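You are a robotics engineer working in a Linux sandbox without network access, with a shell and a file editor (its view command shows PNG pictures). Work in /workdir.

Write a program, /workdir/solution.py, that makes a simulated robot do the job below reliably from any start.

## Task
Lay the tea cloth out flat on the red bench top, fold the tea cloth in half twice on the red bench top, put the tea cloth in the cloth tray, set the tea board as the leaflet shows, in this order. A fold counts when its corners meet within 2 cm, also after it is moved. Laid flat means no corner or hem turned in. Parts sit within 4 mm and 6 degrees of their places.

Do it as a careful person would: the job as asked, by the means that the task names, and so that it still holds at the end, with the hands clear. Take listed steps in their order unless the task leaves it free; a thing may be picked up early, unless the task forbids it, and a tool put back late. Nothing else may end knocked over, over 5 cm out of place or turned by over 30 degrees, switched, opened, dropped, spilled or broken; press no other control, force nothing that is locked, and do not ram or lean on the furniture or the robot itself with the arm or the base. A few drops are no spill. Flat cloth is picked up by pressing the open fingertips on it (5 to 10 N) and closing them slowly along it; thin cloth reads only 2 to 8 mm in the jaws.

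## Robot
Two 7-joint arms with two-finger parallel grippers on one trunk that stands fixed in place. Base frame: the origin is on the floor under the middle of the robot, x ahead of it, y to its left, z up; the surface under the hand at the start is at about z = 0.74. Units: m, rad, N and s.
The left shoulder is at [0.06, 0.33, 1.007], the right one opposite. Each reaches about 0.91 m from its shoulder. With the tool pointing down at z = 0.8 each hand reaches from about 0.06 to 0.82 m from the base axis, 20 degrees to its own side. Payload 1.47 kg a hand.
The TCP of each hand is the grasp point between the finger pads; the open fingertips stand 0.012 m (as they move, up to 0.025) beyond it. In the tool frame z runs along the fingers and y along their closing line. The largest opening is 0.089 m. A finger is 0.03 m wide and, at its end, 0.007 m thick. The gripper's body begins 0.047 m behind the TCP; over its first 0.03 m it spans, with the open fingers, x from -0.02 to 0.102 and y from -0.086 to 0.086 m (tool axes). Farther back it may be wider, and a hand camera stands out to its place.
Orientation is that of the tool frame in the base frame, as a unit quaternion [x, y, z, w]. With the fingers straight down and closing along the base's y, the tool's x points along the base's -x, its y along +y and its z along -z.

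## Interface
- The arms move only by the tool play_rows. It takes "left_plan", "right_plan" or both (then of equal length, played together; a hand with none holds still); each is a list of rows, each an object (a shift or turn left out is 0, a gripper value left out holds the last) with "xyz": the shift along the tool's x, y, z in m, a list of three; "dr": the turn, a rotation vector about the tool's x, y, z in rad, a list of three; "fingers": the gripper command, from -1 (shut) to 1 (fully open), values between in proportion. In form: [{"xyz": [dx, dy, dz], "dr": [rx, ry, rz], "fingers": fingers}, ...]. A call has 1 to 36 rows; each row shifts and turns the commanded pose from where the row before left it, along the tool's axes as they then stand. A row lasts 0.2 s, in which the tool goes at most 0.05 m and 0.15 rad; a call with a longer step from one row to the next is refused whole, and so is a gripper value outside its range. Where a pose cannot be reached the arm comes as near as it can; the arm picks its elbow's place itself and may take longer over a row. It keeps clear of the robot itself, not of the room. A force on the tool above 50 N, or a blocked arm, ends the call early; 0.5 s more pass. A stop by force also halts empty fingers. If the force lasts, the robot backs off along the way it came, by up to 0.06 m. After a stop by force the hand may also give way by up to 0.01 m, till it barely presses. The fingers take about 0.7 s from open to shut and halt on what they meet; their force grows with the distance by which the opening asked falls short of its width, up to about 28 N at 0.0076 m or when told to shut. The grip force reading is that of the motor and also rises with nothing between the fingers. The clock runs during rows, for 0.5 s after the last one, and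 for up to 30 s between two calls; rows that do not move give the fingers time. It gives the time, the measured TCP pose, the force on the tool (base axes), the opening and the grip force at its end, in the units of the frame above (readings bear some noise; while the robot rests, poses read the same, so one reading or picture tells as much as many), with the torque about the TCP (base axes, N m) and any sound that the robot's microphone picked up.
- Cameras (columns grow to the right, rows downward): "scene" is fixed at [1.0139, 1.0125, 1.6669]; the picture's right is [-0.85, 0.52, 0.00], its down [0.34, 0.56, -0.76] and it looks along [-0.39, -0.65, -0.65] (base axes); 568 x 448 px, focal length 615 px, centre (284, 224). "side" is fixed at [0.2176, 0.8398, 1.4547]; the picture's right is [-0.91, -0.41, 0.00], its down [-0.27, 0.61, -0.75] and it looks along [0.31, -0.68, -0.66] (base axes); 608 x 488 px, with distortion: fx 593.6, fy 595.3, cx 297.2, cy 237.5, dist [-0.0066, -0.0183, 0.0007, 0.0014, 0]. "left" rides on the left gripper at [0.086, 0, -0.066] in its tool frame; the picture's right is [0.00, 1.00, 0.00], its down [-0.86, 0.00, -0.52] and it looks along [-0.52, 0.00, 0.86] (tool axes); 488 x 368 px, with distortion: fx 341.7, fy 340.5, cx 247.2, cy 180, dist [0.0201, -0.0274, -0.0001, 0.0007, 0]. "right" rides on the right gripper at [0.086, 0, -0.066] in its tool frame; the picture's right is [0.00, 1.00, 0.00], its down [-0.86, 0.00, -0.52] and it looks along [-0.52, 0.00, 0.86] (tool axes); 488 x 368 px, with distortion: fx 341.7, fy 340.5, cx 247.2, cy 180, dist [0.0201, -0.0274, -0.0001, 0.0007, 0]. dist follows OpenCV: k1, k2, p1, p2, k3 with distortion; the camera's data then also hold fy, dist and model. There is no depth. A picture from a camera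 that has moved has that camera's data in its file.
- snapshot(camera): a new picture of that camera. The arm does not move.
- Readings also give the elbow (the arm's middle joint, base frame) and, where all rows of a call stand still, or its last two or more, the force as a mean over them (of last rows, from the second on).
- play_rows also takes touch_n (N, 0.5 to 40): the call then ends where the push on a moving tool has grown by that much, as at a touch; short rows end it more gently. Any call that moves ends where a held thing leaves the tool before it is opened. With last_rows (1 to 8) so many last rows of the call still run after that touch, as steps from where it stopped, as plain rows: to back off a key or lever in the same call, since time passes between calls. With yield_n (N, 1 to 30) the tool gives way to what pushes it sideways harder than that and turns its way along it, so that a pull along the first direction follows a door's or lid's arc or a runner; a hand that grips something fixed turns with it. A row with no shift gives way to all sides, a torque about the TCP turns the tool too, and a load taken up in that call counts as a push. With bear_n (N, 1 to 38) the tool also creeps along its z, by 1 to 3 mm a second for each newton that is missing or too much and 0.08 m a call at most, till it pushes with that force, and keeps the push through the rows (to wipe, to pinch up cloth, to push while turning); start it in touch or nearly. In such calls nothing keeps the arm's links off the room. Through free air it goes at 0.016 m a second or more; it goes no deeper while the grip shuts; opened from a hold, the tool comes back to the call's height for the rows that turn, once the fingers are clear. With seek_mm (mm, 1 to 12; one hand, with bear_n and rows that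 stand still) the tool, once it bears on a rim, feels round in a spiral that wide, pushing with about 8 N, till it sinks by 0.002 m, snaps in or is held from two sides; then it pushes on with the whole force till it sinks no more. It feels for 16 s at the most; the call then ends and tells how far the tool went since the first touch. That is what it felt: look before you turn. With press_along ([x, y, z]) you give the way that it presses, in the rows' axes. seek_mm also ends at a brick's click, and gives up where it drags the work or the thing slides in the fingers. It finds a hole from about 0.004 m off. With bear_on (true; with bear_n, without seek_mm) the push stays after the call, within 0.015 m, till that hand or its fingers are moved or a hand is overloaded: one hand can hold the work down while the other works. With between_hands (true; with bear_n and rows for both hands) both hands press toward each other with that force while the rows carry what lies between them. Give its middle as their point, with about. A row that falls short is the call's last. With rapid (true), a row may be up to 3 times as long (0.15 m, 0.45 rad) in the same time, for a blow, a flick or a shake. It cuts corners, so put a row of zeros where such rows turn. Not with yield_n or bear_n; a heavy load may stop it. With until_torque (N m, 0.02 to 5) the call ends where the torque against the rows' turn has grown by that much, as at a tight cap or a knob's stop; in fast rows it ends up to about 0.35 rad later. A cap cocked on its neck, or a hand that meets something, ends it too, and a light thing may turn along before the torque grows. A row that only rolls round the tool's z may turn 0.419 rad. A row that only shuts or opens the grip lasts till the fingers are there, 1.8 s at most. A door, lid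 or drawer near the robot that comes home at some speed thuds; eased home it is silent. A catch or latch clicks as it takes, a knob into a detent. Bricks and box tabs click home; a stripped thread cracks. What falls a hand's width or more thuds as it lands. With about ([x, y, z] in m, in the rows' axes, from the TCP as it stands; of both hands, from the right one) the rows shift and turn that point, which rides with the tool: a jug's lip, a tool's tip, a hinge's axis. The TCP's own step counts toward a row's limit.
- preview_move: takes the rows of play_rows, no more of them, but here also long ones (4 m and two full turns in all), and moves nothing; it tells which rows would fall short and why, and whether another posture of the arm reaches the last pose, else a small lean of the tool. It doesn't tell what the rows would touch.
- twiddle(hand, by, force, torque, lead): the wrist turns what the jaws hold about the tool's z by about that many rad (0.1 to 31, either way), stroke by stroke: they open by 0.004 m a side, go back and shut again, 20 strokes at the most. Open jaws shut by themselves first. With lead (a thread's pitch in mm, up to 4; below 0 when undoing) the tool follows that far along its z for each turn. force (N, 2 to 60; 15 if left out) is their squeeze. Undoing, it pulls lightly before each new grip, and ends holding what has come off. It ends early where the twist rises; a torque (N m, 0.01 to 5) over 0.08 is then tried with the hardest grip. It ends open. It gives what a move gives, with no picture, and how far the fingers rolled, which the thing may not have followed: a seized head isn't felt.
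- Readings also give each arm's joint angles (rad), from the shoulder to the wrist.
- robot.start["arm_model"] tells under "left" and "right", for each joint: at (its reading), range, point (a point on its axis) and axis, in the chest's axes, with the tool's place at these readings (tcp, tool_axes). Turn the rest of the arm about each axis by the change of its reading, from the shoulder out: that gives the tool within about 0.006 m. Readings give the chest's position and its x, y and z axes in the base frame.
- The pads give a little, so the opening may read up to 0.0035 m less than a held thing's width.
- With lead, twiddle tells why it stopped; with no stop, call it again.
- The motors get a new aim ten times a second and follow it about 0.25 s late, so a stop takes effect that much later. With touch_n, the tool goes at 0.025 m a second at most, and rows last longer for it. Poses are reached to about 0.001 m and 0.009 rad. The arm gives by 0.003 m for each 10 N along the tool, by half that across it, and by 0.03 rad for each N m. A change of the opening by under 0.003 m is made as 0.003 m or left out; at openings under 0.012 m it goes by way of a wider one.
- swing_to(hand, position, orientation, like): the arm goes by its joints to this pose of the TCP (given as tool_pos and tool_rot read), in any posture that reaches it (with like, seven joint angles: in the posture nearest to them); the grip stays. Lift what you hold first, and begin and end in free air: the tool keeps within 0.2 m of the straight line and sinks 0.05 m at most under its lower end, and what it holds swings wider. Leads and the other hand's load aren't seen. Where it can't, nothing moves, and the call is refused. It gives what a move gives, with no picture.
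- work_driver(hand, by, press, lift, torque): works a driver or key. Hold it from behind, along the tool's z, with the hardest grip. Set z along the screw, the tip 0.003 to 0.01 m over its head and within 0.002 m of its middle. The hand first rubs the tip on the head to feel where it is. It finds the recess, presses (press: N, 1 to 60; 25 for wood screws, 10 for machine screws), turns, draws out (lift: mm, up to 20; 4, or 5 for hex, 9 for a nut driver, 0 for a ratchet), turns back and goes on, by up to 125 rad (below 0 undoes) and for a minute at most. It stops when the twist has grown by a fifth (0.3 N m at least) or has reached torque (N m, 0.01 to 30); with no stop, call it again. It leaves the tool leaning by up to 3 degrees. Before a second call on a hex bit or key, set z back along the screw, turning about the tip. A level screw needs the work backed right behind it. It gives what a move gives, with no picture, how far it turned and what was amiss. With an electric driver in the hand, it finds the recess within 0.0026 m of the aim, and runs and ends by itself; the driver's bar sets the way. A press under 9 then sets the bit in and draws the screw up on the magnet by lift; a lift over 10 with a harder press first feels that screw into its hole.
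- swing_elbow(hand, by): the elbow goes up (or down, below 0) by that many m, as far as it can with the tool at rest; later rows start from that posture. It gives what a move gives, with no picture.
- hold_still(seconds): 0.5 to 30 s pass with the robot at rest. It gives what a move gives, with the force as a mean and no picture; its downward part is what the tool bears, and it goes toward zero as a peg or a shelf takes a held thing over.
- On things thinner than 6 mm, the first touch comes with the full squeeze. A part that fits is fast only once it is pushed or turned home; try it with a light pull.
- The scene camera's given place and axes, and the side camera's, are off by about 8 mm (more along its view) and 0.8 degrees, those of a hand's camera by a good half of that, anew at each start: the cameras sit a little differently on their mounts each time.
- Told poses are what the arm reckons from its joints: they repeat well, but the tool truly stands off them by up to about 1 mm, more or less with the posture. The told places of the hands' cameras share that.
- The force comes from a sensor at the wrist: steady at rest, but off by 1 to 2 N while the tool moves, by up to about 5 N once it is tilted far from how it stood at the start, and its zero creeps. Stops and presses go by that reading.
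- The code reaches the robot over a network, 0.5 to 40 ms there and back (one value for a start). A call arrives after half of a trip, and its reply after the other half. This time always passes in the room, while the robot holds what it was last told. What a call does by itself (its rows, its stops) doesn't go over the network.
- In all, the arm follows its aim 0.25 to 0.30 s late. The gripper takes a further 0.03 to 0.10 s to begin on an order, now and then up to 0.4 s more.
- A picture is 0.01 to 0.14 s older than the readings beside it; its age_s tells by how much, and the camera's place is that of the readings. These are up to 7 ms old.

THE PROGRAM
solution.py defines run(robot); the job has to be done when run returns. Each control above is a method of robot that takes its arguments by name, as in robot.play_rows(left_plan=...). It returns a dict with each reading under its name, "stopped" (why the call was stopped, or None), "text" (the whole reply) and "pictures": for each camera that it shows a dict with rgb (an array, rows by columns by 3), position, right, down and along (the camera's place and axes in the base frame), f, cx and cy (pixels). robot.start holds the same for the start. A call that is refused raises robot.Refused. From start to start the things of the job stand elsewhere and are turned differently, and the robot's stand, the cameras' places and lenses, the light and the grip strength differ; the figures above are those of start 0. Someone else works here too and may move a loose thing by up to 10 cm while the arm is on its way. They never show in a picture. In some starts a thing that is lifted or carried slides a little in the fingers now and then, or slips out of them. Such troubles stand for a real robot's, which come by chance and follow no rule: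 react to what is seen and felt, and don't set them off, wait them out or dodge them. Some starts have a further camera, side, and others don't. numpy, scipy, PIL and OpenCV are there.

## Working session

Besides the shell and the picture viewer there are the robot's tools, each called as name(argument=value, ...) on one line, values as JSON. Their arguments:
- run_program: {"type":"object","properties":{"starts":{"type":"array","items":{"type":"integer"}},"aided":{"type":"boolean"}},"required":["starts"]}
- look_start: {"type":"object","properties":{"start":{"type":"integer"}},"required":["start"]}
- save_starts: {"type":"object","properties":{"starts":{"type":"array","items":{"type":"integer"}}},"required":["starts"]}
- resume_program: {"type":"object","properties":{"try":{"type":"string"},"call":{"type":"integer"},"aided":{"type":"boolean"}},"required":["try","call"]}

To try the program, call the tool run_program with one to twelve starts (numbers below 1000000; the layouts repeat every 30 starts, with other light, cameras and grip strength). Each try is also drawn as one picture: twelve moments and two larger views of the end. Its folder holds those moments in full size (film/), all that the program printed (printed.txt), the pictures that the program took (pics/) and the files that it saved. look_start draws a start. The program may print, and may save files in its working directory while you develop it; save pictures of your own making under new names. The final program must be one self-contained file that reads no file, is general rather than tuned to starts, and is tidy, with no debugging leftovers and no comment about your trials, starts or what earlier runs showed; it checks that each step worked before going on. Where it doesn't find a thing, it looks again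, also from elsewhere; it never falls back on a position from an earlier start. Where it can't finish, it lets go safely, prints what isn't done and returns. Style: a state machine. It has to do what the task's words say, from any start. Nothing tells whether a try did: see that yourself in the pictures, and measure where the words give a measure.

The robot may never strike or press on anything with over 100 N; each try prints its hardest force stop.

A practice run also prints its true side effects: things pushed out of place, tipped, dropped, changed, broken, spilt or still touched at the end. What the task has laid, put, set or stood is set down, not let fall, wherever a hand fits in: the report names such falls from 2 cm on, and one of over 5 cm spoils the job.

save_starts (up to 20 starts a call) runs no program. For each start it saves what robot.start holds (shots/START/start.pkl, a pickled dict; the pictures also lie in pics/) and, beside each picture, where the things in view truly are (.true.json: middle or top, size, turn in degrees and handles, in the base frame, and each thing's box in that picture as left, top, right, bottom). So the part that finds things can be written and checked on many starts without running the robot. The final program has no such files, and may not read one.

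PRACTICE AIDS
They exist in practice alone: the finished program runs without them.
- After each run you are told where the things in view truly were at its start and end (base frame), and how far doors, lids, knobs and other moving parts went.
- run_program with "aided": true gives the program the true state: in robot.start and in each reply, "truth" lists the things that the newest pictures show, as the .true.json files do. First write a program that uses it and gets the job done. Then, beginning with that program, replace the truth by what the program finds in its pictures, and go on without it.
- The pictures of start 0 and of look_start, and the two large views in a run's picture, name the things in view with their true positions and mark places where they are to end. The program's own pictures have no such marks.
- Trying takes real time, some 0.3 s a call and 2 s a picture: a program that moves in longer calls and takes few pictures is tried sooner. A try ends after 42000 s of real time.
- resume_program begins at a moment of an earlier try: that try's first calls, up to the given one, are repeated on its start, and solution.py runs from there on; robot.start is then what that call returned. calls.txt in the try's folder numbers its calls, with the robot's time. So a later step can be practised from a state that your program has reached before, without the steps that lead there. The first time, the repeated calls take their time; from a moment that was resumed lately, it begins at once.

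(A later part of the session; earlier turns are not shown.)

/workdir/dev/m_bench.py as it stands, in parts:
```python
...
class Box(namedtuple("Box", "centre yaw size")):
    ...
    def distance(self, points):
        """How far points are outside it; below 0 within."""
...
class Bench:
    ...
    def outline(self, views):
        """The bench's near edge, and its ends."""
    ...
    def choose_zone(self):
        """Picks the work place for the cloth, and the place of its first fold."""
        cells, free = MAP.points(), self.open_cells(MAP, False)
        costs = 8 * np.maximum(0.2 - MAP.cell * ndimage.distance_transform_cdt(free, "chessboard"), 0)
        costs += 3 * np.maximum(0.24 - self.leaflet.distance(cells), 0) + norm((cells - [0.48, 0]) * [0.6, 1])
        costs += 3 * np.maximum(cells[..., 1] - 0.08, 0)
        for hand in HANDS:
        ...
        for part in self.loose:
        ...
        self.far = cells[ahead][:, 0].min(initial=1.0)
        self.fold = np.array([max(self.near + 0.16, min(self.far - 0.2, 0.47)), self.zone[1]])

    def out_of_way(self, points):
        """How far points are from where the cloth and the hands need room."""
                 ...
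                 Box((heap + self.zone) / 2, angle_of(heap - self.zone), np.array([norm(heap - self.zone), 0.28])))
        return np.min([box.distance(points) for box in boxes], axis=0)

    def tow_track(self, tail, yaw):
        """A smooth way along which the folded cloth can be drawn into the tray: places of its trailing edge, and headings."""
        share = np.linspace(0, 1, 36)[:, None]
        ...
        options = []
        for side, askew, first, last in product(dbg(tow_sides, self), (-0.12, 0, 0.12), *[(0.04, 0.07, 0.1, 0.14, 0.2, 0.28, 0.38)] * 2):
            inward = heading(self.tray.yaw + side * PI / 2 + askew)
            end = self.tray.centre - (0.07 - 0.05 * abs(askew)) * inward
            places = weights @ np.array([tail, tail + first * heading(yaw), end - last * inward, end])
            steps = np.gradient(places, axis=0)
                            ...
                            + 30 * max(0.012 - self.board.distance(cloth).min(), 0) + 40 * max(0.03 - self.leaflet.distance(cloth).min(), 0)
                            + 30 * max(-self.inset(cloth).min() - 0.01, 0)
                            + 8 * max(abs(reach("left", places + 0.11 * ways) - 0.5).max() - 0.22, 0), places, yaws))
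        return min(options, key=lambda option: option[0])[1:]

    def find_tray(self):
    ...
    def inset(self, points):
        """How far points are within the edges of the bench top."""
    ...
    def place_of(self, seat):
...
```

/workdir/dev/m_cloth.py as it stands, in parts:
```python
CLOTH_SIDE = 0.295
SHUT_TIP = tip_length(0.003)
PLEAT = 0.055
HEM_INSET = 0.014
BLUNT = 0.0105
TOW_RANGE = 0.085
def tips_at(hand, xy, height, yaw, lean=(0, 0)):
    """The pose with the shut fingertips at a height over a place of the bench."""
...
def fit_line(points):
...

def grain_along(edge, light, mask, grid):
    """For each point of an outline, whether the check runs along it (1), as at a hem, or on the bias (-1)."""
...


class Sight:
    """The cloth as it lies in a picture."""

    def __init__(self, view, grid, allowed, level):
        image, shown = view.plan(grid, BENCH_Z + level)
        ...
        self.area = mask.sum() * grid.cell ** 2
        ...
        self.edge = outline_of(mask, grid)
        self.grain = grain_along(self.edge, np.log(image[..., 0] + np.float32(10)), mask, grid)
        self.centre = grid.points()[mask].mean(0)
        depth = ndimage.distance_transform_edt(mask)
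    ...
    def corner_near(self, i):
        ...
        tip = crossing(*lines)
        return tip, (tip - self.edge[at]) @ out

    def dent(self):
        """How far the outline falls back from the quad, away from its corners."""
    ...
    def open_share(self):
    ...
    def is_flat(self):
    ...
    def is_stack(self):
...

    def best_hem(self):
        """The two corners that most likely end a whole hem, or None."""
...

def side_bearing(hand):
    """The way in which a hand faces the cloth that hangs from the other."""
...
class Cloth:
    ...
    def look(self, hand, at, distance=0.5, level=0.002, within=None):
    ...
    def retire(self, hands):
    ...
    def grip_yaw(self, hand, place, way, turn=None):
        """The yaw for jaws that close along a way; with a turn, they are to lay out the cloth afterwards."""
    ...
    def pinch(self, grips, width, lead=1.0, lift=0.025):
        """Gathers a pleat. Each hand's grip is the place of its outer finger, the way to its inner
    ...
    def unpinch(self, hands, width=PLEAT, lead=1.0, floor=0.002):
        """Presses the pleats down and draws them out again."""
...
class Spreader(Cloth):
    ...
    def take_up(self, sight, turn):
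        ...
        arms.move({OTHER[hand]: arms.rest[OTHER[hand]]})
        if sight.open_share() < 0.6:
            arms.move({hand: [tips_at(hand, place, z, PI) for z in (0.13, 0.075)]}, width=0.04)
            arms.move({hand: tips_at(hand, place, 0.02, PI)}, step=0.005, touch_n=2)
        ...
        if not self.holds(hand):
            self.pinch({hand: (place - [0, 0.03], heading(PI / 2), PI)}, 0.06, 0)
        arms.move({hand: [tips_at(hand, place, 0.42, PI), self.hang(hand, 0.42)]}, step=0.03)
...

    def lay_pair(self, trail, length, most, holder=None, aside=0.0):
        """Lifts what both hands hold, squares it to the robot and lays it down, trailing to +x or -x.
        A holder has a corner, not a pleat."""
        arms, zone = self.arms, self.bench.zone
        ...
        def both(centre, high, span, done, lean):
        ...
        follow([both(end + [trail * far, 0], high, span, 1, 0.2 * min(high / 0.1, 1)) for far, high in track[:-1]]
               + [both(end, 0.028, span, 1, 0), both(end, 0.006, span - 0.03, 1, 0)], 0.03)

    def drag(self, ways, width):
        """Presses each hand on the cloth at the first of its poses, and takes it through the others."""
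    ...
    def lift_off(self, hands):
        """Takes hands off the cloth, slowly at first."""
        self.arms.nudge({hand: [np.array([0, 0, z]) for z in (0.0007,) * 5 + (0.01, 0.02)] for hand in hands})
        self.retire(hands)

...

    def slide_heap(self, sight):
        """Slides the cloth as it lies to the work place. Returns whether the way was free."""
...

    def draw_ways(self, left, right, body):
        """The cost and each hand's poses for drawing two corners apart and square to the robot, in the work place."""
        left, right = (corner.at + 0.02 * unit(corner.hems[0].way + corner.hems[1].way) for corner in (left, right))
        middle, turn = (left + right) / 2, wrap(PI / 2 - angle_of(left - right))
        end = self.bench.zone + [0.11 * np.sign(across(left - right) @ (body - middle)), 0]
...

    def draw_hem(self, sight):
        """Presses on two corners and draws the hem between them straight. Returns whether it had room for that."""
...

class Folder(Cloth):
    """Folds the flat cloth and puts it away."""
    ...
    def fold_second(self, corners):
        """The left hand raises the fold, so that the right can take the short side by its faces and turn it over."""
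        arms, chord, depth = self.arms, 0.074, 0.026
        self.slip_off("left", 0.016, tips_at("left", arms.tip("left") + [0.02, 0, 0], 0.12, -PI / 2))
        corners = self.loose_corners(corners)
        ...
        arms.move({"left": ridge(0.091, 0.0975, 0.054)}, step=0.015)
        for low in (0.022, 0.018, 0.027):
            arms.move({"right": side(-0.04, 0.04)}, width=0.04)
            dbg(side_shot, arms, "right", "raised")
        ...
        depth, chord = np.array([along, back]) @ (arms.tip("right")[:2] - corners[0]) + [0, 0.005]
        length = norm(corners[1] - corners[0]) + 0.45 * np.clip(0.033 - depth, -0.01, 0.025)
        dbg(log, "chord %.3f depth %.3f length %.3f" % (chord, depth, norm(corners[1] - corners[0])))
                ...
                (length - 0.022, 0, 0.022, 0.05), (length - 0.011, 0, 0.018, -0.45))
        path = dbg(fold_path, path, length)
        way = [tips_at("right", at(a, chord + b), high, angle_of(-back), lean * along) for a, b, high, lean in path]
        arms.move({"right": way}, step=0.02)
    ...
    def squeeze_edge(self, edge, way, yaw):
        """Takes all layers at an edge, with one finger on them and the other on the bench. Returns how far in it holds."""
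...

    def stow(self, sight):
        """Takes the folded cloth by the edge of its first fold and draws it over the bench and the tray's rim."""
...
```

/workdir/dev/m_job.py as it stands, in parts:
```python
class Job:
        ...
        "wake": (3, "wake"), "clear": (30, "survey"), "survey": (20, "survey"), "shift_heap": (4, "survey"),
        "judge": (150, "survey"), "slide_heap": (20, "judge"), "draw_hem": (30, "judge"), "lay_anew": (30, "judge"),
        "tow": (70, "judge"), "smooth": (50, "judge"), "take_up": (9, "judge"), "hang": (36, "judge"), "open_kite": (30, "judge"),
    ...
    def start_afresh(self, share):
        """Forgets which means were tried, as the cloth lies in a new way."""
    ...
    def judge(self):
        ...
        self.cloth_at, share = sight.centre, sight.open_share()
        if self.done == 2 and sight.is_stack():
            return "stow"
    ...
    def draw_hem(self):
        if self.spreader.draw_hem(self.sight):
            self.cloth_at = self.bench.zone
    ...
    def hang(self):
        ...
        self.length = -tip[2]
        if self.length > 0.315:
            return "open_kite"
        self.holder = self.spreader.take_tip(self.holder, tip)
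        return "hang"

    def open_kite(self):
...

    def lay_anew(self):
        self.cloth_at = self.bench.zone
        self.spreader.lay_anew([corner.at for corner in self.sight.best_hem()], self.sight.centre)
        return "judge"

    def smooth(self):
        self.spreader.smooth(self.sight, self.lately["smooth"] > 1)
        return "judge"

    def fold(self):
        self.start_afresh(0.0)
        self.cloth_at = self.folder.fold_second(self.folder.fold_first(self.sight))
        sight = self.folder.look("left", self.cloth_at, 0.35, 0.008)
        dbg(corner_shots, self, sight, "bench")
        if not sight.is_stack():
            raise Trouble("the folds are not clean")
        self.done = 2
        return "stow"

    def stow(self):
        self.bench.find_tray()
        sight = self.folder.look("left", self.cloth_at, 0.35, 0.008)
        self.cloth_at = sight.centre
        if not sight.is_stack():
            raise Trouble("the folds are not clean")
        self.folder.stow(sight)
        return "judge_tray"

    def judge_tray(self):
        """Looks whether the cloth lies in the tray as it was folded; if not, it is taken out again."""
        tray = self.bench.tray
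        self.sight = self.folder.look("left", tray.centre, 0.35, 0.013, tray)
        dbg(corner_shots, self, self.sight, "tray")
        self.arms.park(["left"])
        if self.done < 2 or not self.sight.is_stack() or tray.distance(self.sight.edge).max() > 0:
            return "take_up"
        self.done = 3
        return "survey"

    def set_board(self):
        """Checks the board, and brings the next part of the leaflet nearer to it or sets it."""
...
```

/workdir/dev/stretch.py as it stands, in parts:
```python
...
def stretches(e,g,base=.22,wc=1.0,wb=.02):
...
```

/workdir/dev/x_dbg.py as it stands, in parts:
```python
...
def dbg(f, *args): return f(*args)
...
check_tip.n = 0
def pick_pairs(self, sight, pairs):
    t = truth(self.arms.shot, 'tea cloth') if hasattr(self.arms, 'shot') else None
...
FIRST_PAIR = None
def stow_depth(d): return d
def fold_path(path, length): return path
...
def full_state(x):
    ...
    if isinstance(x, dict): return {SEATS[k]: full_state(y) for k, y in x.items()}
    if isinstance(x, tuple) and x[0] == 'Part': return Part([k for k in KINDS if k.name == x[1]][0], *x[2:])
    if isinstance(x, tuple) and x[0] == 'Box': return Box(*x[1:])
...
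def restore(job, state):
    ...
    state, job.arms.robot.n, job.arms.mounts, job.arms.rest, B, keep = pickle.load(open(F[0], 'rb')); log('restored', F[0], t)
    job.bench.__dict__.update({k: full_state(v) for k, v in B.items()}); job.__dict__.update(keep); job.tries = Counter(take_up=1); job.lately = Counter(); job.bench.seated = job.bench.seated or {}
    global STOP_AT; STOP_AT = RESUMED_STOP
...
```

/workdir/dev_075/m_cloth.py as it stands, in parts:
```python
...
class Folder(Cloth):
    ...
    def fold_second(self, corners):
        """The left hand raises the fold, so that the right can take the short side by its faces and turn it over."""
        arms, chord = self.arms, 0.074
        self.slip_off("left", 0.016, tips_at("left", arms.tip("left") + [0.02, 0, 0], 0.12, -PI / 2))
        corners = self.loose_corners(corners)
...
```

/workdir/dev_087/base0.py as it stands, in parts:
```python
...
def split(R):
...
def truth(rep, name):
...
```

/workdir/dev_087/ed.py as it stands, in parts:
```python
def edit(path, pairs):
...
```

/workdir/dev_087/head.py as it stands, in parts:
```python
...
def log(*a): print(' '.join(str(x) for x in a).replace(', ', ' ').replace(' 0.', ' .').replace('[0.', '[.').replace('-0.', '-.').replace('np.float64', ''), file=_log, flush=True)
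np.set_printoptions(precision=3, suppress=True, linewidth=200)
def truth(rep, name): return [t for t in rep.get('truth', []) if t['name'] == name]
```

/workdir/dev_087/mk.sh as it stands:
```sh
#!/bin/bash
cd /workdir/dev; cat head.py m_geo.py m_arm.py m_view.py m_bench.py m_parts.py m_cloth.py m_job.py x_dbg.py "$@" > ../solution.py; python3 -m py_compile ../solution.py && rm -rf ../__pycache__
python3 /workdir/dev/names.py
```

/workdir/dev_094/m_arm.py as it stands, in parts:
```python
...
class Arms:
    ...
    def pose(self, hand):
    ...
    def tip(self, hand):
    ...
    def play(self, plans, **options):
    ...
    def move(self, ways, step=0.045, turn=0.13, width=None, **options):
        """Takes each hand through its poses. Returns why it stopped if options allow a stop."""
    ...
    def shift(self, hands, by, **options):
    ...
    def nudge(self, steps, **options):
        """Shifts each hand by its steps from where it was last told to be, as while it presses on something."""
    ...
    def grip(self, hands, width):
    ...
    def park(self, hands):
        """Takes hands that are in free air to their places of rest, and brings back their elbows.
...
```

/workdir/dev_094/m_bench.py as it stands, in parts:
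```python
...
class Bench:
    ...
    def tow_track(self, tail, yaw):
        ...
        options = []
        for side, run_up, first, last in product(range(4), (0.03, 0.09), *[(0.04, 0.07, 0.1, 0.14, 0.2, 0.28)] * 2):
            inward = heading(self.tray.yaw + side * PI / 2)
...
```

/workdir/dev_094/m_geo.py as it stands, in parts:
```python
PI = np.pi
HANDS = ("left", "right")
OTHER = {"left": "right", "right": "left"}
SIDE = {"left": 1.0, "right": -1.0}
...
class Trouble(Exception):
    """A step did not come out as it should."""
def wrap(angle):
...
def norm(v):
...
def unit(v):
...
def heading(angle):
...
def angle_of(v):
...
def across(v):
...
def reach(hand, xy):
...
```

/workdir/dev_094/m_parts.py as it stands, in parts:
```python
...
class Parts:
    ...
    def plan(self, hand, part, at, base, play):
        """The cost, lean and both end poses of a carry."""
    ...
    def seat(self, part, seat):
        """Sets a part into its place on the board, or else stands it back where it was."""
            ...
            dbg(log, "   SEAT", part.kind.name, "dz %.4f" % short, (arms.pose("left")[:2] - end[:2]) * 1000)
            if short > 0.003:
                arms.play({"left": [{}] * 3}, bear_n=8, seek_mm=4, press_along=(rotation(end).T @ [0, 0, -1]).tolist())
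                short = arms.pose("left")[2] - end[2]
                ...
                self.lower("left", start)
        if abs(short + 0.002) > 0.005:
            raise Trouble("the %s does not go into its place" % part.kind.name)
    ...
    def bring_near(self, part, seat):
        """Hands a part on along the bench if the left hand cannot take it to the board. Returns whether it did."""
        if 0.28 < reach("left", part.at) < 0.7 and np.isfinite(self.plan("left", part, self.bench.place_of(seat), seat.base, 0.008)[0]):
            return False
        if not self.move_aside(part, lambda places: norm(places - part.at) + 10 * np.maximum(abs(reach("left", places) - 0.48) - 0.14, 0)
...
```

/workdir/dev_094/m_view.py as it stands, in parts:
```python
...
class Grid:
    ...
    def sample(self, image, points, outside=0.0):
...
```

View /workdir/view/a.png

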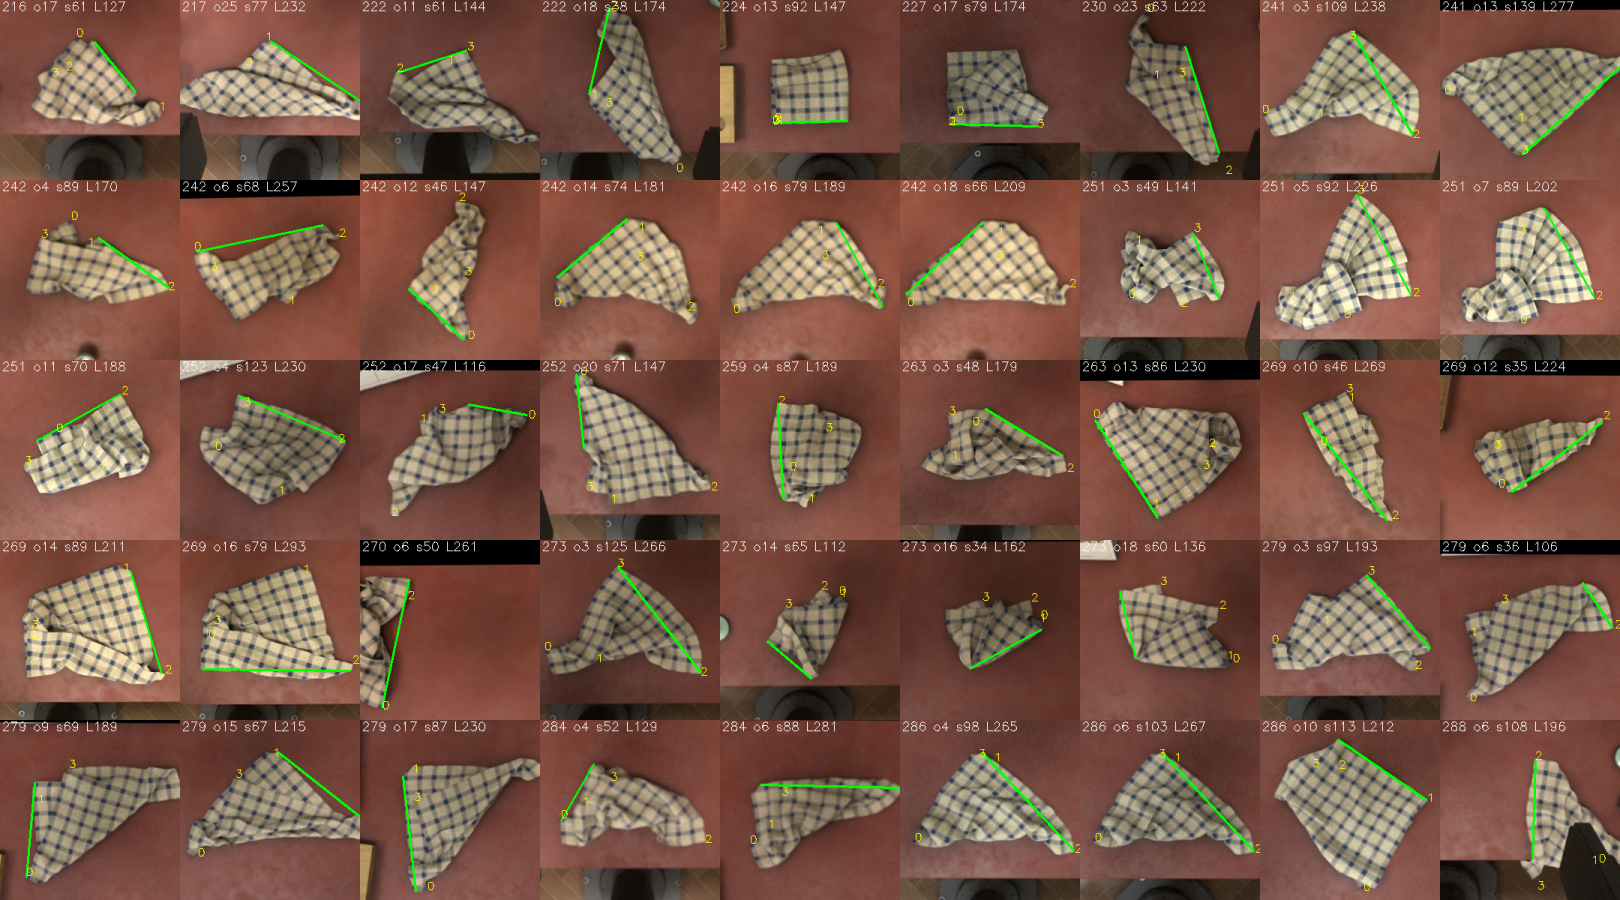

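```bash
cd /workdir; mkdir -p dev_099; cp dev/m_*.py dev/x_dbg.py dev_099/; cd dev; cat ed.py; cat > /tmp/e1.py <<'Q'
from ed import edit
edit('m_cloth.py', [
("CLOTH_SIDE = 0.295\n", "CLOTH_SIDE = 0.295\nCHECK = 0.0297\n"),
(("def grain_along(", "class Sight:"), '''def inward_of(edge, span):
    """The way into a region at each point of its outline."""
    ways = np.roll(edge, -span, 0) - np.roll(edge, span, 0)
    return ways[:, ::-1] * [-1, 1] / norm(ways)[:, None]


def beat_along(edge, light, grid):
    """For each point of an outline, how well the check repeats along it: well at a hem, badly at a fold on the bias."""
    rows = grid.sample(light, edge[:, None] + np.arange(0.004, 0.021, 0.004)[:, None] * inward_of(edge, 5)[:, None])
    rows -= ndimage.gaussian_filter1d(rows, 7, axis=0, mode="wrap")
    wave = rows.mean(1) * np.exp(2j * PI * 0.002 * np.arange(len(edge)) / CHECK)
    real, imaginary, power = ndimage.gaussian_filter1d([wave.real, wave.imag, (rows ** 2).mean(1)], 10, mode="wrap")
    return 2 * (real ** 2 + imaginary ** 2) / (power + 1e-9)


'''),
("        self.grain = grain_along(self.edge, np.log(image[..., 0] + np.float32(10)), mask, grid)\n",
 "        self.beat = beat_along(self.edge, np.log(image[..., 0] + np.float32(10)), grid)\n"),
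("        return tip, (tip - self.edge[at]) @ out\n", "        return tip, max((tip - self.edge[at]) @ out, (corner - self.edge[at]) @ out - 0.003)\n"),
(("    def best_hem(self):", "def side_bearing("), '''    def stretches(self):
        """Stretches of the outline that may be hems, as their likelihood and indices, the likeliest first."""
        edge, count = self.edge, len(self.edge)
        ahead, behind = (np.roll(edge, -12, 0) - edge) @ [1, 1j], (edge - np.roll(edge, 12, 0)) @ [1, 1j]
        bend = np.angle(ahead / behind).clip(0, 1.5)
        total = np.r_[0, np.cumsum(np.tile(self.beat - 0.22, 3))] * 0.002
        first, steps = np.mgrid[:count, 60:152]
        last = (first + steps) % count
        scores = total[first + steps] - total[first] + norm(edge[last] - edge[first]) - 0.002 * steps + 0.02 * (bend[first] + bend[last])
        while scores.max() > 0.06:
            best = np.unravel_index(scores.argmax(), scores.shape)
            yield scores[best], (first[best] + np.arange(steps[best] + 1)) % count
            scores[abs((first + steps / 2 - first[best] - steps[best] / 2 + count / 2) % count - count / 2) < 70] = 0

    def span_and_sag(self, path):
        """How far apart the ends of a stretch are, and how far its points lie inward of the line between them."""
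        points = self.edge[path] - self.edge[path[0]]
        return norm(points[-1]), points @ across(unit(points[-1]))

    def whole_hems(self):
        """The hems that lie nearly straight, anticlockwise: each end's place and the way along the hem from there."""
        hems = []
        for score, path in self.stretches():
            span, sag = self.span_and_sag(path)
            if score > 0.085 and span > 0.235 and abs(sag).max() < 0.033:
                lines = [(self.edge[own[0]], *fit_line(self.edge[own[5:38]])) for own in (path, path[::-1])]
                hems.append([(middle + way * (way @ (end - middle)), way) for end, middle, way in lines])
        return hems

    def slack_hems(self):
        """Pairs of spots on the cloth that a slack hem may join, the likelier ones first."""
        paths = [(1 + score, path) for score, path in self.stretches() if self.span_and_sag(path)[0] > 0.18]
        for p, q in permutations(self.corners, 2):
            path = (p.index + np.arange((q.index - p.index) % len(self.edge) + 1)) % len(self.edge)
            span, sag = self.span_and_sag(path)
            if len(path) < 165 and 0.11 < span < 0.25:
                straight = sum(min(hem.length, 0.1) for hem in p.hems + q.hems)
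                paths.append((straight + 0.3 * self.beat[path].mean() - 0.2 * (p.skew + q.skew) - 3 * sag.max(), path))
        spots = self.edge + 0.018 * inward_of(self.edge, 9)
        return [spots[path[[0, -1]]] for _, path in sorted(paths, key=lambda option: -option[0])]


'''),
('''        if sight.open_share() < 0.6:
''', '''        if sight.open_share() < 0.6 and sight.dent() > 0.02:
'''),
("            self.pinch({hand: (place - [0, 0.03], heading(PI / 2), PI)}, 0.06, 0)", "            self.pinch({hand: (place - [0, 0.025], heading(PI / 2), PI)}, 0.043, 0)"),
('''    def lay_pair(self, trail, length, most, holder=None, aside=0.0):
        """Lifts what both hands hold, squares it to the robot and lays it down, trailing to +x or -x.
        A holder has a corner, not a pleat."""''', '''    def lay_pair(self, trail, length, most, holder=None, aside=0.0, press=True):
        """Lifts what both hands hold, squares it to the robot and lays it down, trailing to +x or -x.
        A holder has a corner, not a pleat."""'''),
("               + [both(end, 0.028, span, 1, 0), both(end, 0.006, span - 0.03, 1, 0)], 0.03)",
 "               + [both(end, 0.028, span, 1, 0)] + press * [both(end, 0.006, span - 0.03, 1, 0)], 0.03)"),
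('''        """Takes hands off the cloth, slowly at first."""
        self.arms.nudge({hand: [np.array([0, 0, z]) for z in (0.0007,) * 5 + (0.01, 0.02)] for hand in hands})
''', '''        """Takes hands off the cloth, slowly at first, and opens them in case it has caught between the fingers."""
        self.arms.nudge({hand: [np.array([0, 0, z]) for z in (0.0007,) * 5 + (0.01, 0.015)] for hand in hands})
        self.arms.grip(hands, 0.06)
'''),
(('    def draw_ways(self', '        middle, turn = (left + right)'), '''    def draw_ways(self, left, right, body):
        """The cost and each hand's poses for drawing two spots apart and square to the robot, in the work place."""
'''),
(('    def draw_hem(self, sight):', 'class Folder('), '''    def draw_hem(self, sight, skip):
        """Presses on both ends of a hem and draws it straight, skipping so many of the likelier ones. Returns whether it had room."""
        pairs = sight.slack_hems()[:4]
        pairs = dbg(pick_pairs, self, sight, pairs, skip)
        for pair in pairs[skip:] + pairs[:skip]:
            cost, ways = min((self.draw_ways(*ends, sight.centre) for ends in (pair, pair[::-1])), key=lambda option: option[0])
            dbg(log, "draw cost %.2f" % cost)
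            if cost < 5:
                self.drag(ways, 0.014)
                return True
        return False

    def hem_grips(self, sight, trails=(1, -1)):
        """For each whole hem that both hands can pinch, the grips for that, and the way in which the
        cloth trails along x once the hem is squared to the robot."""
        found = []
        for hem in sight.whole_hems():
            options = []
            for trail in trails:
                ends = dict(zip(HANDS, hem[::trail]))
                turn = wrap(PI / 2 - angle_of(ends["left"][0] - ends["right"][0]))
                grips = {}
                for hand, (at, way) in ends.items():
                    place = at + 0.007 * way + trail * SIDE[hand] * HEM_INSET * across(way)
                    grips[hand] = place, way, self.grip_yaw(hand, place, way, turn)
                strain = self.strain({hand: place + PLEAT * way for hand, (place, way, _) in grips.items()}, {hand: grips[hand][2] for hand in HANDS})
                options.append((0.5 * abs(turn) + strain + 9 * (abs(turn) > 2.2), grips, trail))
            cost, grips, trail = min(options, key=lambda option: option[0])
            dbg(log, "hem cost %.2f" % cost)
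            if cost < 2.5:
                found.append((grips, trail))
        return found

    def lay_anew(self, grips, trail):
        """Takes the cloth by both ends of a hem and lays it out again."""
        self.pinch(grips, PLEAT)
        self.lay_pair(trail, 0.285, norm(self.arms.tip("left") - self.arms.tip("right")) + 0.03)
        self.unpinch(HANDS)
        self.retire(HANDS)

    def turn_over(self, grips):
        """Takes the cloth by a hem and lays it on its other face, so that what was turned under comes on top."""
        arms = self.arms
        self.pinch(grips, PLEAT)
        self.lay_pair(1, 0.285, norm(arms.tip("left") - arms.tip("right")) + 0.03, press=False)
        arms.grip(HANDS, 0.03)
        arms.move({hand: [arms.pose(hand) + [x, 0, z, 0, 0, 0] for x, z in ((-0.01, -0.017), (-0.06, -0.02))] for hand in HANDS}, step=0.012, rapid=False)
        self.lift_off(HANDS)

    def pull_apart(self, tips, cuts, sweep):
        """Holds the cloth down near the blunter of two opposite corners and draws out the other one. To sweep,
        the first hand then goes outward, just clear of the cloth, and turns out a flap that may lie on top."""
        arms = self.arms
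        insets = 0.035 + np.minimum(2 * np.maximum(cuts - 0.005, 0), 0.12)
        insets[np.argmin(cuts)] += 0.008
        options = []
        for order in ((0, 1), (1, 0)):
            ends = dict(zip(HANDS, order))
            outward = {hand: unit(tips[end] - tips[1 - end]) for hand, end in ends.items()}
            places = {hand: tips[end] - insets[end] * outward[hand] for hand, end in ends.items()}
            yaws = {hand: self.grip_yaw(hand, places[hand], outward[hand]) for hand in HANDS}
            options.append((self.strain(places, yaws) - outward["left"][1], ends, outward, places, yaws))
        _, ends, outward, places, yaws = min(options, key=lambda option: option[0])
        arms.move({hand: [tips_at(hand, places[hand], z, yaws[hand]) for z in (0.1, 0.025)] for hand in HANDS}, width=0)
        for hand in HANDS:
            arms.shift([hand], [0, 0, -0.033], step=0.005, touch_n=2)
        drawer = next(hand for hand in HANDS if ends[hand] == np.argmin(cuts))
        holder = OTHER[drawer]
        pull = np.clip(0.426 - norm(tips[0] - tips[1]), 0.007, 0.06)
        count = int(pull / 0.006) + 1
        arms.nudge({hand: [np.zeros(3)] + [np.r_[outward[hand] * pull / count * (hand == drawer), 0]] * count for hand in HANDS}, bear_n=4)
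        dbg(st, arms, "pulled %.3f" % pull)
        if sweep and cuts.max() > 0.008:
            arms.play({drawer: [{}] * 4}, bear_n=9, bear_on=True)
            count = int((insets[ends[holder]] + 0.012) / 0.008) + 1
            arms.nudge({holder: [np.array([0, 0, 0.001])] * 3 + [np.r_[0.008 * outward[holder], 0]] * count})
            dbg(st, arms, "swept")
        self.lift_off(HANDS)

    def smooth(self, sight, sweep):
        """Draws out both diagonals, the one with the blunter corner last. It sweeps where a corner is blunt or a side short."""
        shortfall = CLOTH_SIDE - 0.008 - np.minimum(sight.sides, np.roll(sight.sides, -1))
        cuts = np.maximum(sight.cuts, np.minimum(0.7 * shortfall, 0.025) * sweep)
        for i in sorted((0, 1), key=lambda i: cuts[i::2].max()):
            self.pull_apart(sight.tips[i::2], cuts[i::2], sweep)


'''),
("        arms, chord, depth = self.arms, 0.074, 0.026\n", "        arms, chord = self.arms, 0.074\n"),
("        for low in (0.022, 0.018, 0.027):\n", "        for depth, low in ((0.032, 0.022), (0.042, 0.022), (0.05, 0.018)):\n"),
("        length = norm(corners[1] - corners[0]) + 0.45 * np.clip(0.033 - depth, -0.01, 0.025)", "        length = norm(corners[1] - corners[0]) + 0.45 * np.clip(0.022 - depth, -0.025, 0.015)"),
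("        path = dbg(fold_path, path, length)\n", ""),
(('    def stow(self, sight):', None), '''    def stow(self, edge, places, yaws):
        """Takes the folded cloth by the edge of its first fold and draws it over the bench and the tray's rim."""
        arms = self.arms
        ways = np.c_[np.cos(yaws), np.sin(yaws)]
        arms.move({"left": tips_at("left", edge, 0.14, yaws[0] + PI / 2)})
        depth = self.squeeze_edge(edge, -ways[0], yaws[0] + PI / 2)
        spots = places + ((arms.tip("left")[:2] - places[0]) @ ways[0]) * ways
        to_go = np.r_[np.cumsum(norm(np.diff(spots, axis=0))[::-1])[::-1], 0]
        heights = np.interp(to_go, [0, 0.03, 0.08, 0.2, 0.28], [0.016, 0.04, 0.06, 0.06, 0.02])
        poses = [tips_at("left", spot, height, yaw + PI / 2, -0.1 * way) for spot, height, yaw, way in zip(spots, heights, yaws, ways)]
        arms.move({"left": poses[1:]}, step=0.02)
        dbg(st, arms, "in tray", ["left"])
        self.unpinch(["left"], depth + 0.004, 1, 0.009)
'''),
])
edit('m_bench.py', [
("        self.fold = np.array([max(self.near + 0.16, min(self.far - 0.2, 0.47)), self.zone[1]])\n",
 "        self.fold = np.array([max(self.near + 0.16, min(self.far - 0.2, 0.47)), self.zone[1]])\n        self.track = self.tow_track(self.fold + [-0.129, 0.074], 0, 1)\n"),
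("        return np.min([box.distance(points) for box in boxes], axis=0)\n",
 '''        return np.min([box.distance(points) for box in boxes] + [self.off_track(points)], axis=0)

    def off_track(self, points):
        """How far parts at these points are from the way of the folded cloth to the tray."""
        places, yaws = self.track
        middles = np.vstack([places + far * np.c_[np.cos(yaws), np.sin(yaws)] for far in (0.04, 0.11)])
        return spatial.KDTree(middles[self.tray.distance(middles) > -0.02]).query(points)[0] - 0.135
'''),
('''    def tow_track(self, tail, yaw):
        """A smooth way along which the folded cloth can be drawn into the tray: places of its trailing edge, and headings."""''',
 '''    def tow_track(self, tail, yaw, heed):
        """A smooth way along which the folded cloth can be drawn into the tray: places of its trailing edge, and headings.
        The more heed it takes of the parts, the further it goes round them."""'''),
("product(dbg(tow_sides, self), ", "product(range(4), "),
("            end = self.tray.centre - (0.07 - 0.05 * abs(askew)) * inward\n", "            end = self.tray.centre - (0.063 - 0.05 * abs(askew)) * inward\n"),
("                            + 30 * max(-self.inset(cloth).min() - 0.01, 0)\n",
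 "                            + 30 * max(-self.inset(cloth).min() - 0.01, 0) + heed * sum(max(0.055 - norm(cloth - part.at).min(), 0) for part in self.loose)\n"),
])
edit('m_parts.py', [
("            if short > 0.003:\n                arms.play", "            if short > 0.002:\n                arms.play"),
("            if short > 0.003:\n                arms.shift", "            if short > 0.002:\n                arms.shift"),
("        if abs(short + 0.002) > 0.005:", "        if not -0.007 < short <= 0.002:"),
('''        """Hands a part on along the bench if the left hand cannot take it to the board. Returns whether it did."""
        if 0.28 < reach("left", part.at) < 0.7 and np.isfinite(self.plan("left", part, self.bench.place_of(seat), seat.base, 0.008)[0]):
''', '''        """Stands a part elsewhere on the bench if it is on the board, where it may be tilted, or if the left
        hand cannot take it to its place. Returns whether it did."""
        if (not part.base and 0.28 < reach("left", part.at) < 0.7
                and np.isfinite(self.plan("left", part, self.bench.place_of(seat), seat.base, 0.008)[0])):
'''),
])
edit('m_job.py', [
(('        "judge": (150', '    def __init__'), '''        "judge": (250, "survey"), "slide_heap": (30, "judge"), "draw_hem": (40, "judge"), "lay_anew": (40, "judge"),
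        "tow": (70, "judge"), "smooth": (50, "judge"), "sweep": (40, "judge"), "turn_over": (12, "judge"),
        "take_up": (9, "judge"), "hang": (45, "judge"), "open_kite": (36, "judge"),
        "fold": (7, "judge"), "stow": (9, "survey"), "judge_tray": (10, "survey"), "set_board": (50, "survey")}
    MEANS = {  # from how large a share of the cloth on which means are tried in turn, while none gets it further
        0.8: "smooth tow tow sweep smooth tow sweep turn_over smooth lay_anew tow sweep",
        0.6: "tow lay_anew tow tow lay_anew turn_over draw_hem lay_anew",
        0.0: "lay_anew draw_hem lay_anew draw_hem lay_anew draw_hem lay_anew"}

'''),
(('        if self.done == 2 and sight.is_stack():', '    def slide_heap'), '''        if sight.is_stack():
            return "stow" if self.done == 2 else "take_up"
        if not self.best_share - 0.2 < share < self.best_share + 0.03:
            self.start_afresh(share)
        if norm(sight.centre - self.bench.zone) > TOW_RANGE + 0.02 and self.lately["slide_heap"] < 2:
            return "slide_heap"
        self.done = int(sight.is_flat())
        if self.done:
            return "fold" if share > 0.99 or self.lately["smooth"] > 1 else "smooth"
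        sharp = share > 0.8 and sight.cuts.max() < BLUNT and self.lately["smooth"] < 2
        barred = {"smooth": sight.cuts.max() > 0.07, "tow": sharp, "sweep": sharp or sight.cuts.max() > 0.07,
                  "lay_anew": not self.spreader.hem_grips(sight), "turn_over": not self.spreader.hem_grips(sight, [-1])}
        due = Counter()
        for state in next(means for least, means in self.MEANS.items() if share > least).split():
            due[state] += 1
            if self.lately[state] < due[state] and not barred.get(state):
                return state
        return "take_up"

'''),
("        if self.spreader.draw_hem(self.sight):", '        if self.spreader.draw_hem(self.sight, self.lately["draw_hem"] - 1):'),
('''        if self.length > 0.315:
            return "open_kite"
''', '''        if self.length > 0.315:
            return "open_kite"
        if self.lately["hang"] > 4:
            raise Trouble("the cloth does not come to hang from a corner")
'''),
(('    def lay_anew(self):', '    def fold(self):'), '''    def lay_anew(self):
        self.cloth_at = self.bench.zone
        options = self.spreader.hem_grips(self.sight)
        self.spreader.lay_anew(*options[(self.lately["lay_anew"] - 1) % len(options)])
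        return "judge"

    def turn_over(self):
        self.start_afresh(0.0)
        self.cloth_at = self.bench.zone
        self.spreader.turn_over(self.spreader.hem_grips(self.sight, [-1])[0][0])
        return "judge"

    def smooth(self):
        self.spreader.smooth(self.sight, False)
        return "judge"

    def sweep(self):
        self.spreader.smooth(self.sight, True)
        return "judge"

'''),
(('    def stow(self):', '        dbg(corner_shots, self, self.sight, "tray")'), '''    def stow(self):
        """Draws the folded cloth into the tray, unless a part has to be moved out of its way first."""
        bench = self.bench
        bench.find_tray()
        sight = self.folder.look("left", self.cloth_at, 0.35, 0.008)
        self.cloth_at = sight.centre
        if not sight.is_stack():
            raise Trouble("the folds are not clean")
        tail, edge = sight.middles[np.argsort(sight.middles[:, 0])[[0, -1]]]
        bench.track = bench.tow_track(tail, angle_of(edge - tail), 10)
        if self.lately["stow"] == 1 and any(bench.off_track(part.at) < -0.02 for part in bench.loose):
            self.arms.park(["left"])
            return "survey"
        self.folder.stow(edge, *bench.track)
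        return "judge_tray"

    def judge_tray(self):
        """Looks whether the cloth lies in the tray as it was folded; if not, it is taken out again."""
        tray = self.bench.tray
        self.sight = self.folder.look("left", tray.centre, 0.35, 0.013, tray)
'''),
])
edit('x_dbg.py', [
(("def pick_pairs(", "def stow_depth"), '''def pick_pairs(self, sight, pairs, skip):
    t = truth(self.arms.shot, 'tea cloth') if hasattr(self.arms, 'shot') else None
    if not t: return pairs
    C = np.array(t[0]['own_corners'])[:, :2]
    log('pairs', skip, [['%d/%d' % (np.argmin(norm(C - c)), 1000 * norm(C - c).min()) for c in p] for p in pairs])
    return pairs
'''),
("job.bench.seated = job.bench.seated or {}", "job.bench.seated = job.bench.seated or {}; job.bench.__dict__.setdefault('track', job.bench.tow_track(job.bench.fold + [-0.129, 0.074], 0, 1))"),
("    if isinstance(x, tuple) and x[0] == 'Part'", "    if isinstance(x, tuple) and not isinstance(x[0], str): return x\n    if isinstance(x, tuple) and x[0] == 'Part'"),
])
Q
PYTHONPATH=. python3 /tmp/e1.py; ./mk.sh e30.py; cd ..; cat dev/mock3.py | head -60
```

```text
def edit(path, pairs):
    path='/workdir/dev/'+path; s=open(path).read()
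    for old,new in pairs:
        if isinstance(old,tuple):
            i=s.index(old[0]); j=s.index(old[1],i+1) if old[1] else len(s); assert s.count(old[0])==1,old; s=s[:i]+new+s[j:]
        else:
            assert s.count(old)==1, (path, s.count(old), old); s=s.replace(old,new)
    open(path,'w').write(s)
"""kinematic mock of the whole job with real survey data and a drawn cloth: catches exceptions, hand gaps and reach"""
import sys,pickle,os,time,inspect; sys.path.insert(0,'/workdir'); sys.path.insert(0,'/workdir/dev')
os.makedirs('/tmp/mock',exist_ok=True)
import numpy as np,cv2
start=pickle.load(open('/workdir/shots/0/start.pkl','rb')); os.chdir('/tmp/mock')
import solution as S
from scipy.spatial.transform import Rotation as Rot
QUIET='-q' in sys.argv
L0=S.log
if QUIET: S.log=lambda *a: L0(*a) if str(a[0]).startswith(('TROUBLE','stow','zone','Trace','SHORT')) or 'Error' in str(a[0]) else None
def load(path):
    D,T=pickle.load(open(path,'rb')); out=[]
    for tag,h,d,p,tr in D:
        v=S.View.__new__(S.View); v.__dict__.update(d); v.tag=tag; out.append(v)
    return out,T
def stack(): 
    f=sys._getframe(); n=[]
    while f: n.append(f.f_code.co_name); f=f.f_back
    return n
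class Robot:
    class Refused(Exception): pass
    def __init__(s): s.start=dict(start); s.r=dict(s.start); s.r['left_joint angles']=s.r['right_joint angles']=[0]*7; s.n=0; s.told=set(); s.hangs=0; s.judged=0
    def rep(s,**k): s.n+=1; return dict(s.r,stopped=None,text='',**k)
    def warn(s,tag,*a):
        key=(tag,[n for n in stack() if n not in ('stack','warn','play_rows','play2','nudge','call','play','move','shift')][0])
        if key not in s.told: s.told.add(key); print('  ',*key,*a)
    def play_rows(s,left_plan=None,right_plan=None,**o):
        assert not(left_plan and right_plan) or len(left_plan)==len(right_plan)
        part='take' in stack()
        if 'lower' in stack() and o.get('touch_n') and abs(np.sum([r['xyz'] for r in left_plan or right_plan],0)[2])>.015:
            h='left' if left_plan else 'right'; s.play2(left_plan,right_plan,part); s.r[h+'_tool_pos']=s.r[h+'_tool_pos']+[0,0,.025]; return dict(s.rep(),stopped='touch')
        return s.play2(left_plan,right_plan,part)
    def play2(s,left_plan,right_plan,part):
        for i in range(len(left_plan or right_plan)):
            assert i<36
            for h,P in(('left',left_plan),('right',right_plan)):
                if not P: continue
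                r=P[i]; R=Rot.from_quat(s.r[h+'_tool_rot']); assert S.norm(r.get('xyz',[0]))<=.0501 and S.norm(r.get('dr',[0]))<=.1501,r
                s.r[h+'_tool_pos']=np.array(s.r[h+'_tool_pos'])+R.apply(r.get('xyz',[0,0,0]))
                s.r[h+'_tool_rot']=(R*Rot.from_rotvec(r.get('dr',[0,0,0]))).as_quat()
                if 'fingers' in r:
                    w=(r['fingers']+1)/2*.089; s.r[h+'_width']=w if w>0 else s.r[h+'_width']-.021 if part else .004 if 'squeeze_edge' in stack() else .0024
            a=S.Arms(s); a.last=s.r; g=S.arm_gap({h:a.pose(h) for h in S.HANDS})
            if g<0.0: s.warn('GAP',round(g,3),a.pose('left'),a.pose('right'))
            for h in S.HANDS:
                p=a.pose(h); d=S.wrist_distance(h,p)
                if d>.655 or d<.15: s.warn('REACH '+h,round(d,3),p)
                if abs(S.twist(h,p,p[3]))>2.8: s.warn('TWIST '+h,round(S.twist(h,p,p[3]),2),p)
                b=Robot.job.bench
                if b.zone is not None and not part and p[2]<1.0 and not {'carry','let_go','lower','seat','take_up'}&set(stack()):
                    sh=S.hand_shape(s.r[h+'_width']); C=p[:3]+sh[:,:3]@S.rotation(p).T; cl=b.clutter; b.clutter=cl&False; D,H=b.surroundings(C); b.clutter=cl
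                    G=np.hypot(np.maximum(D,0),np.maximum(C[:,2:]-.74-H,0))-sh[:,3:]
                    if G.min()<0 and 'stow' not in stack(): s.warn('HIT '+h,round(G.min(),3),'height',H[np.argmin(G.min(0))],p)
        s.r['time']+=.2*(i+1)+.5
        return s.rep()
    def swing_to(s,hand,position,orientation,like=None): s.r[hand+'_tool_pos']=position; s.r[hand+'_tool_rot']=orientation; return s.rep()
    def hold_still(s,seconds): s.r['time']+=seconds; return s.rep()
    def snapshot(s,camera):
        if camera=='scene': return dict(truth=[])
        N=stack(); b=Robot.job.bench
```

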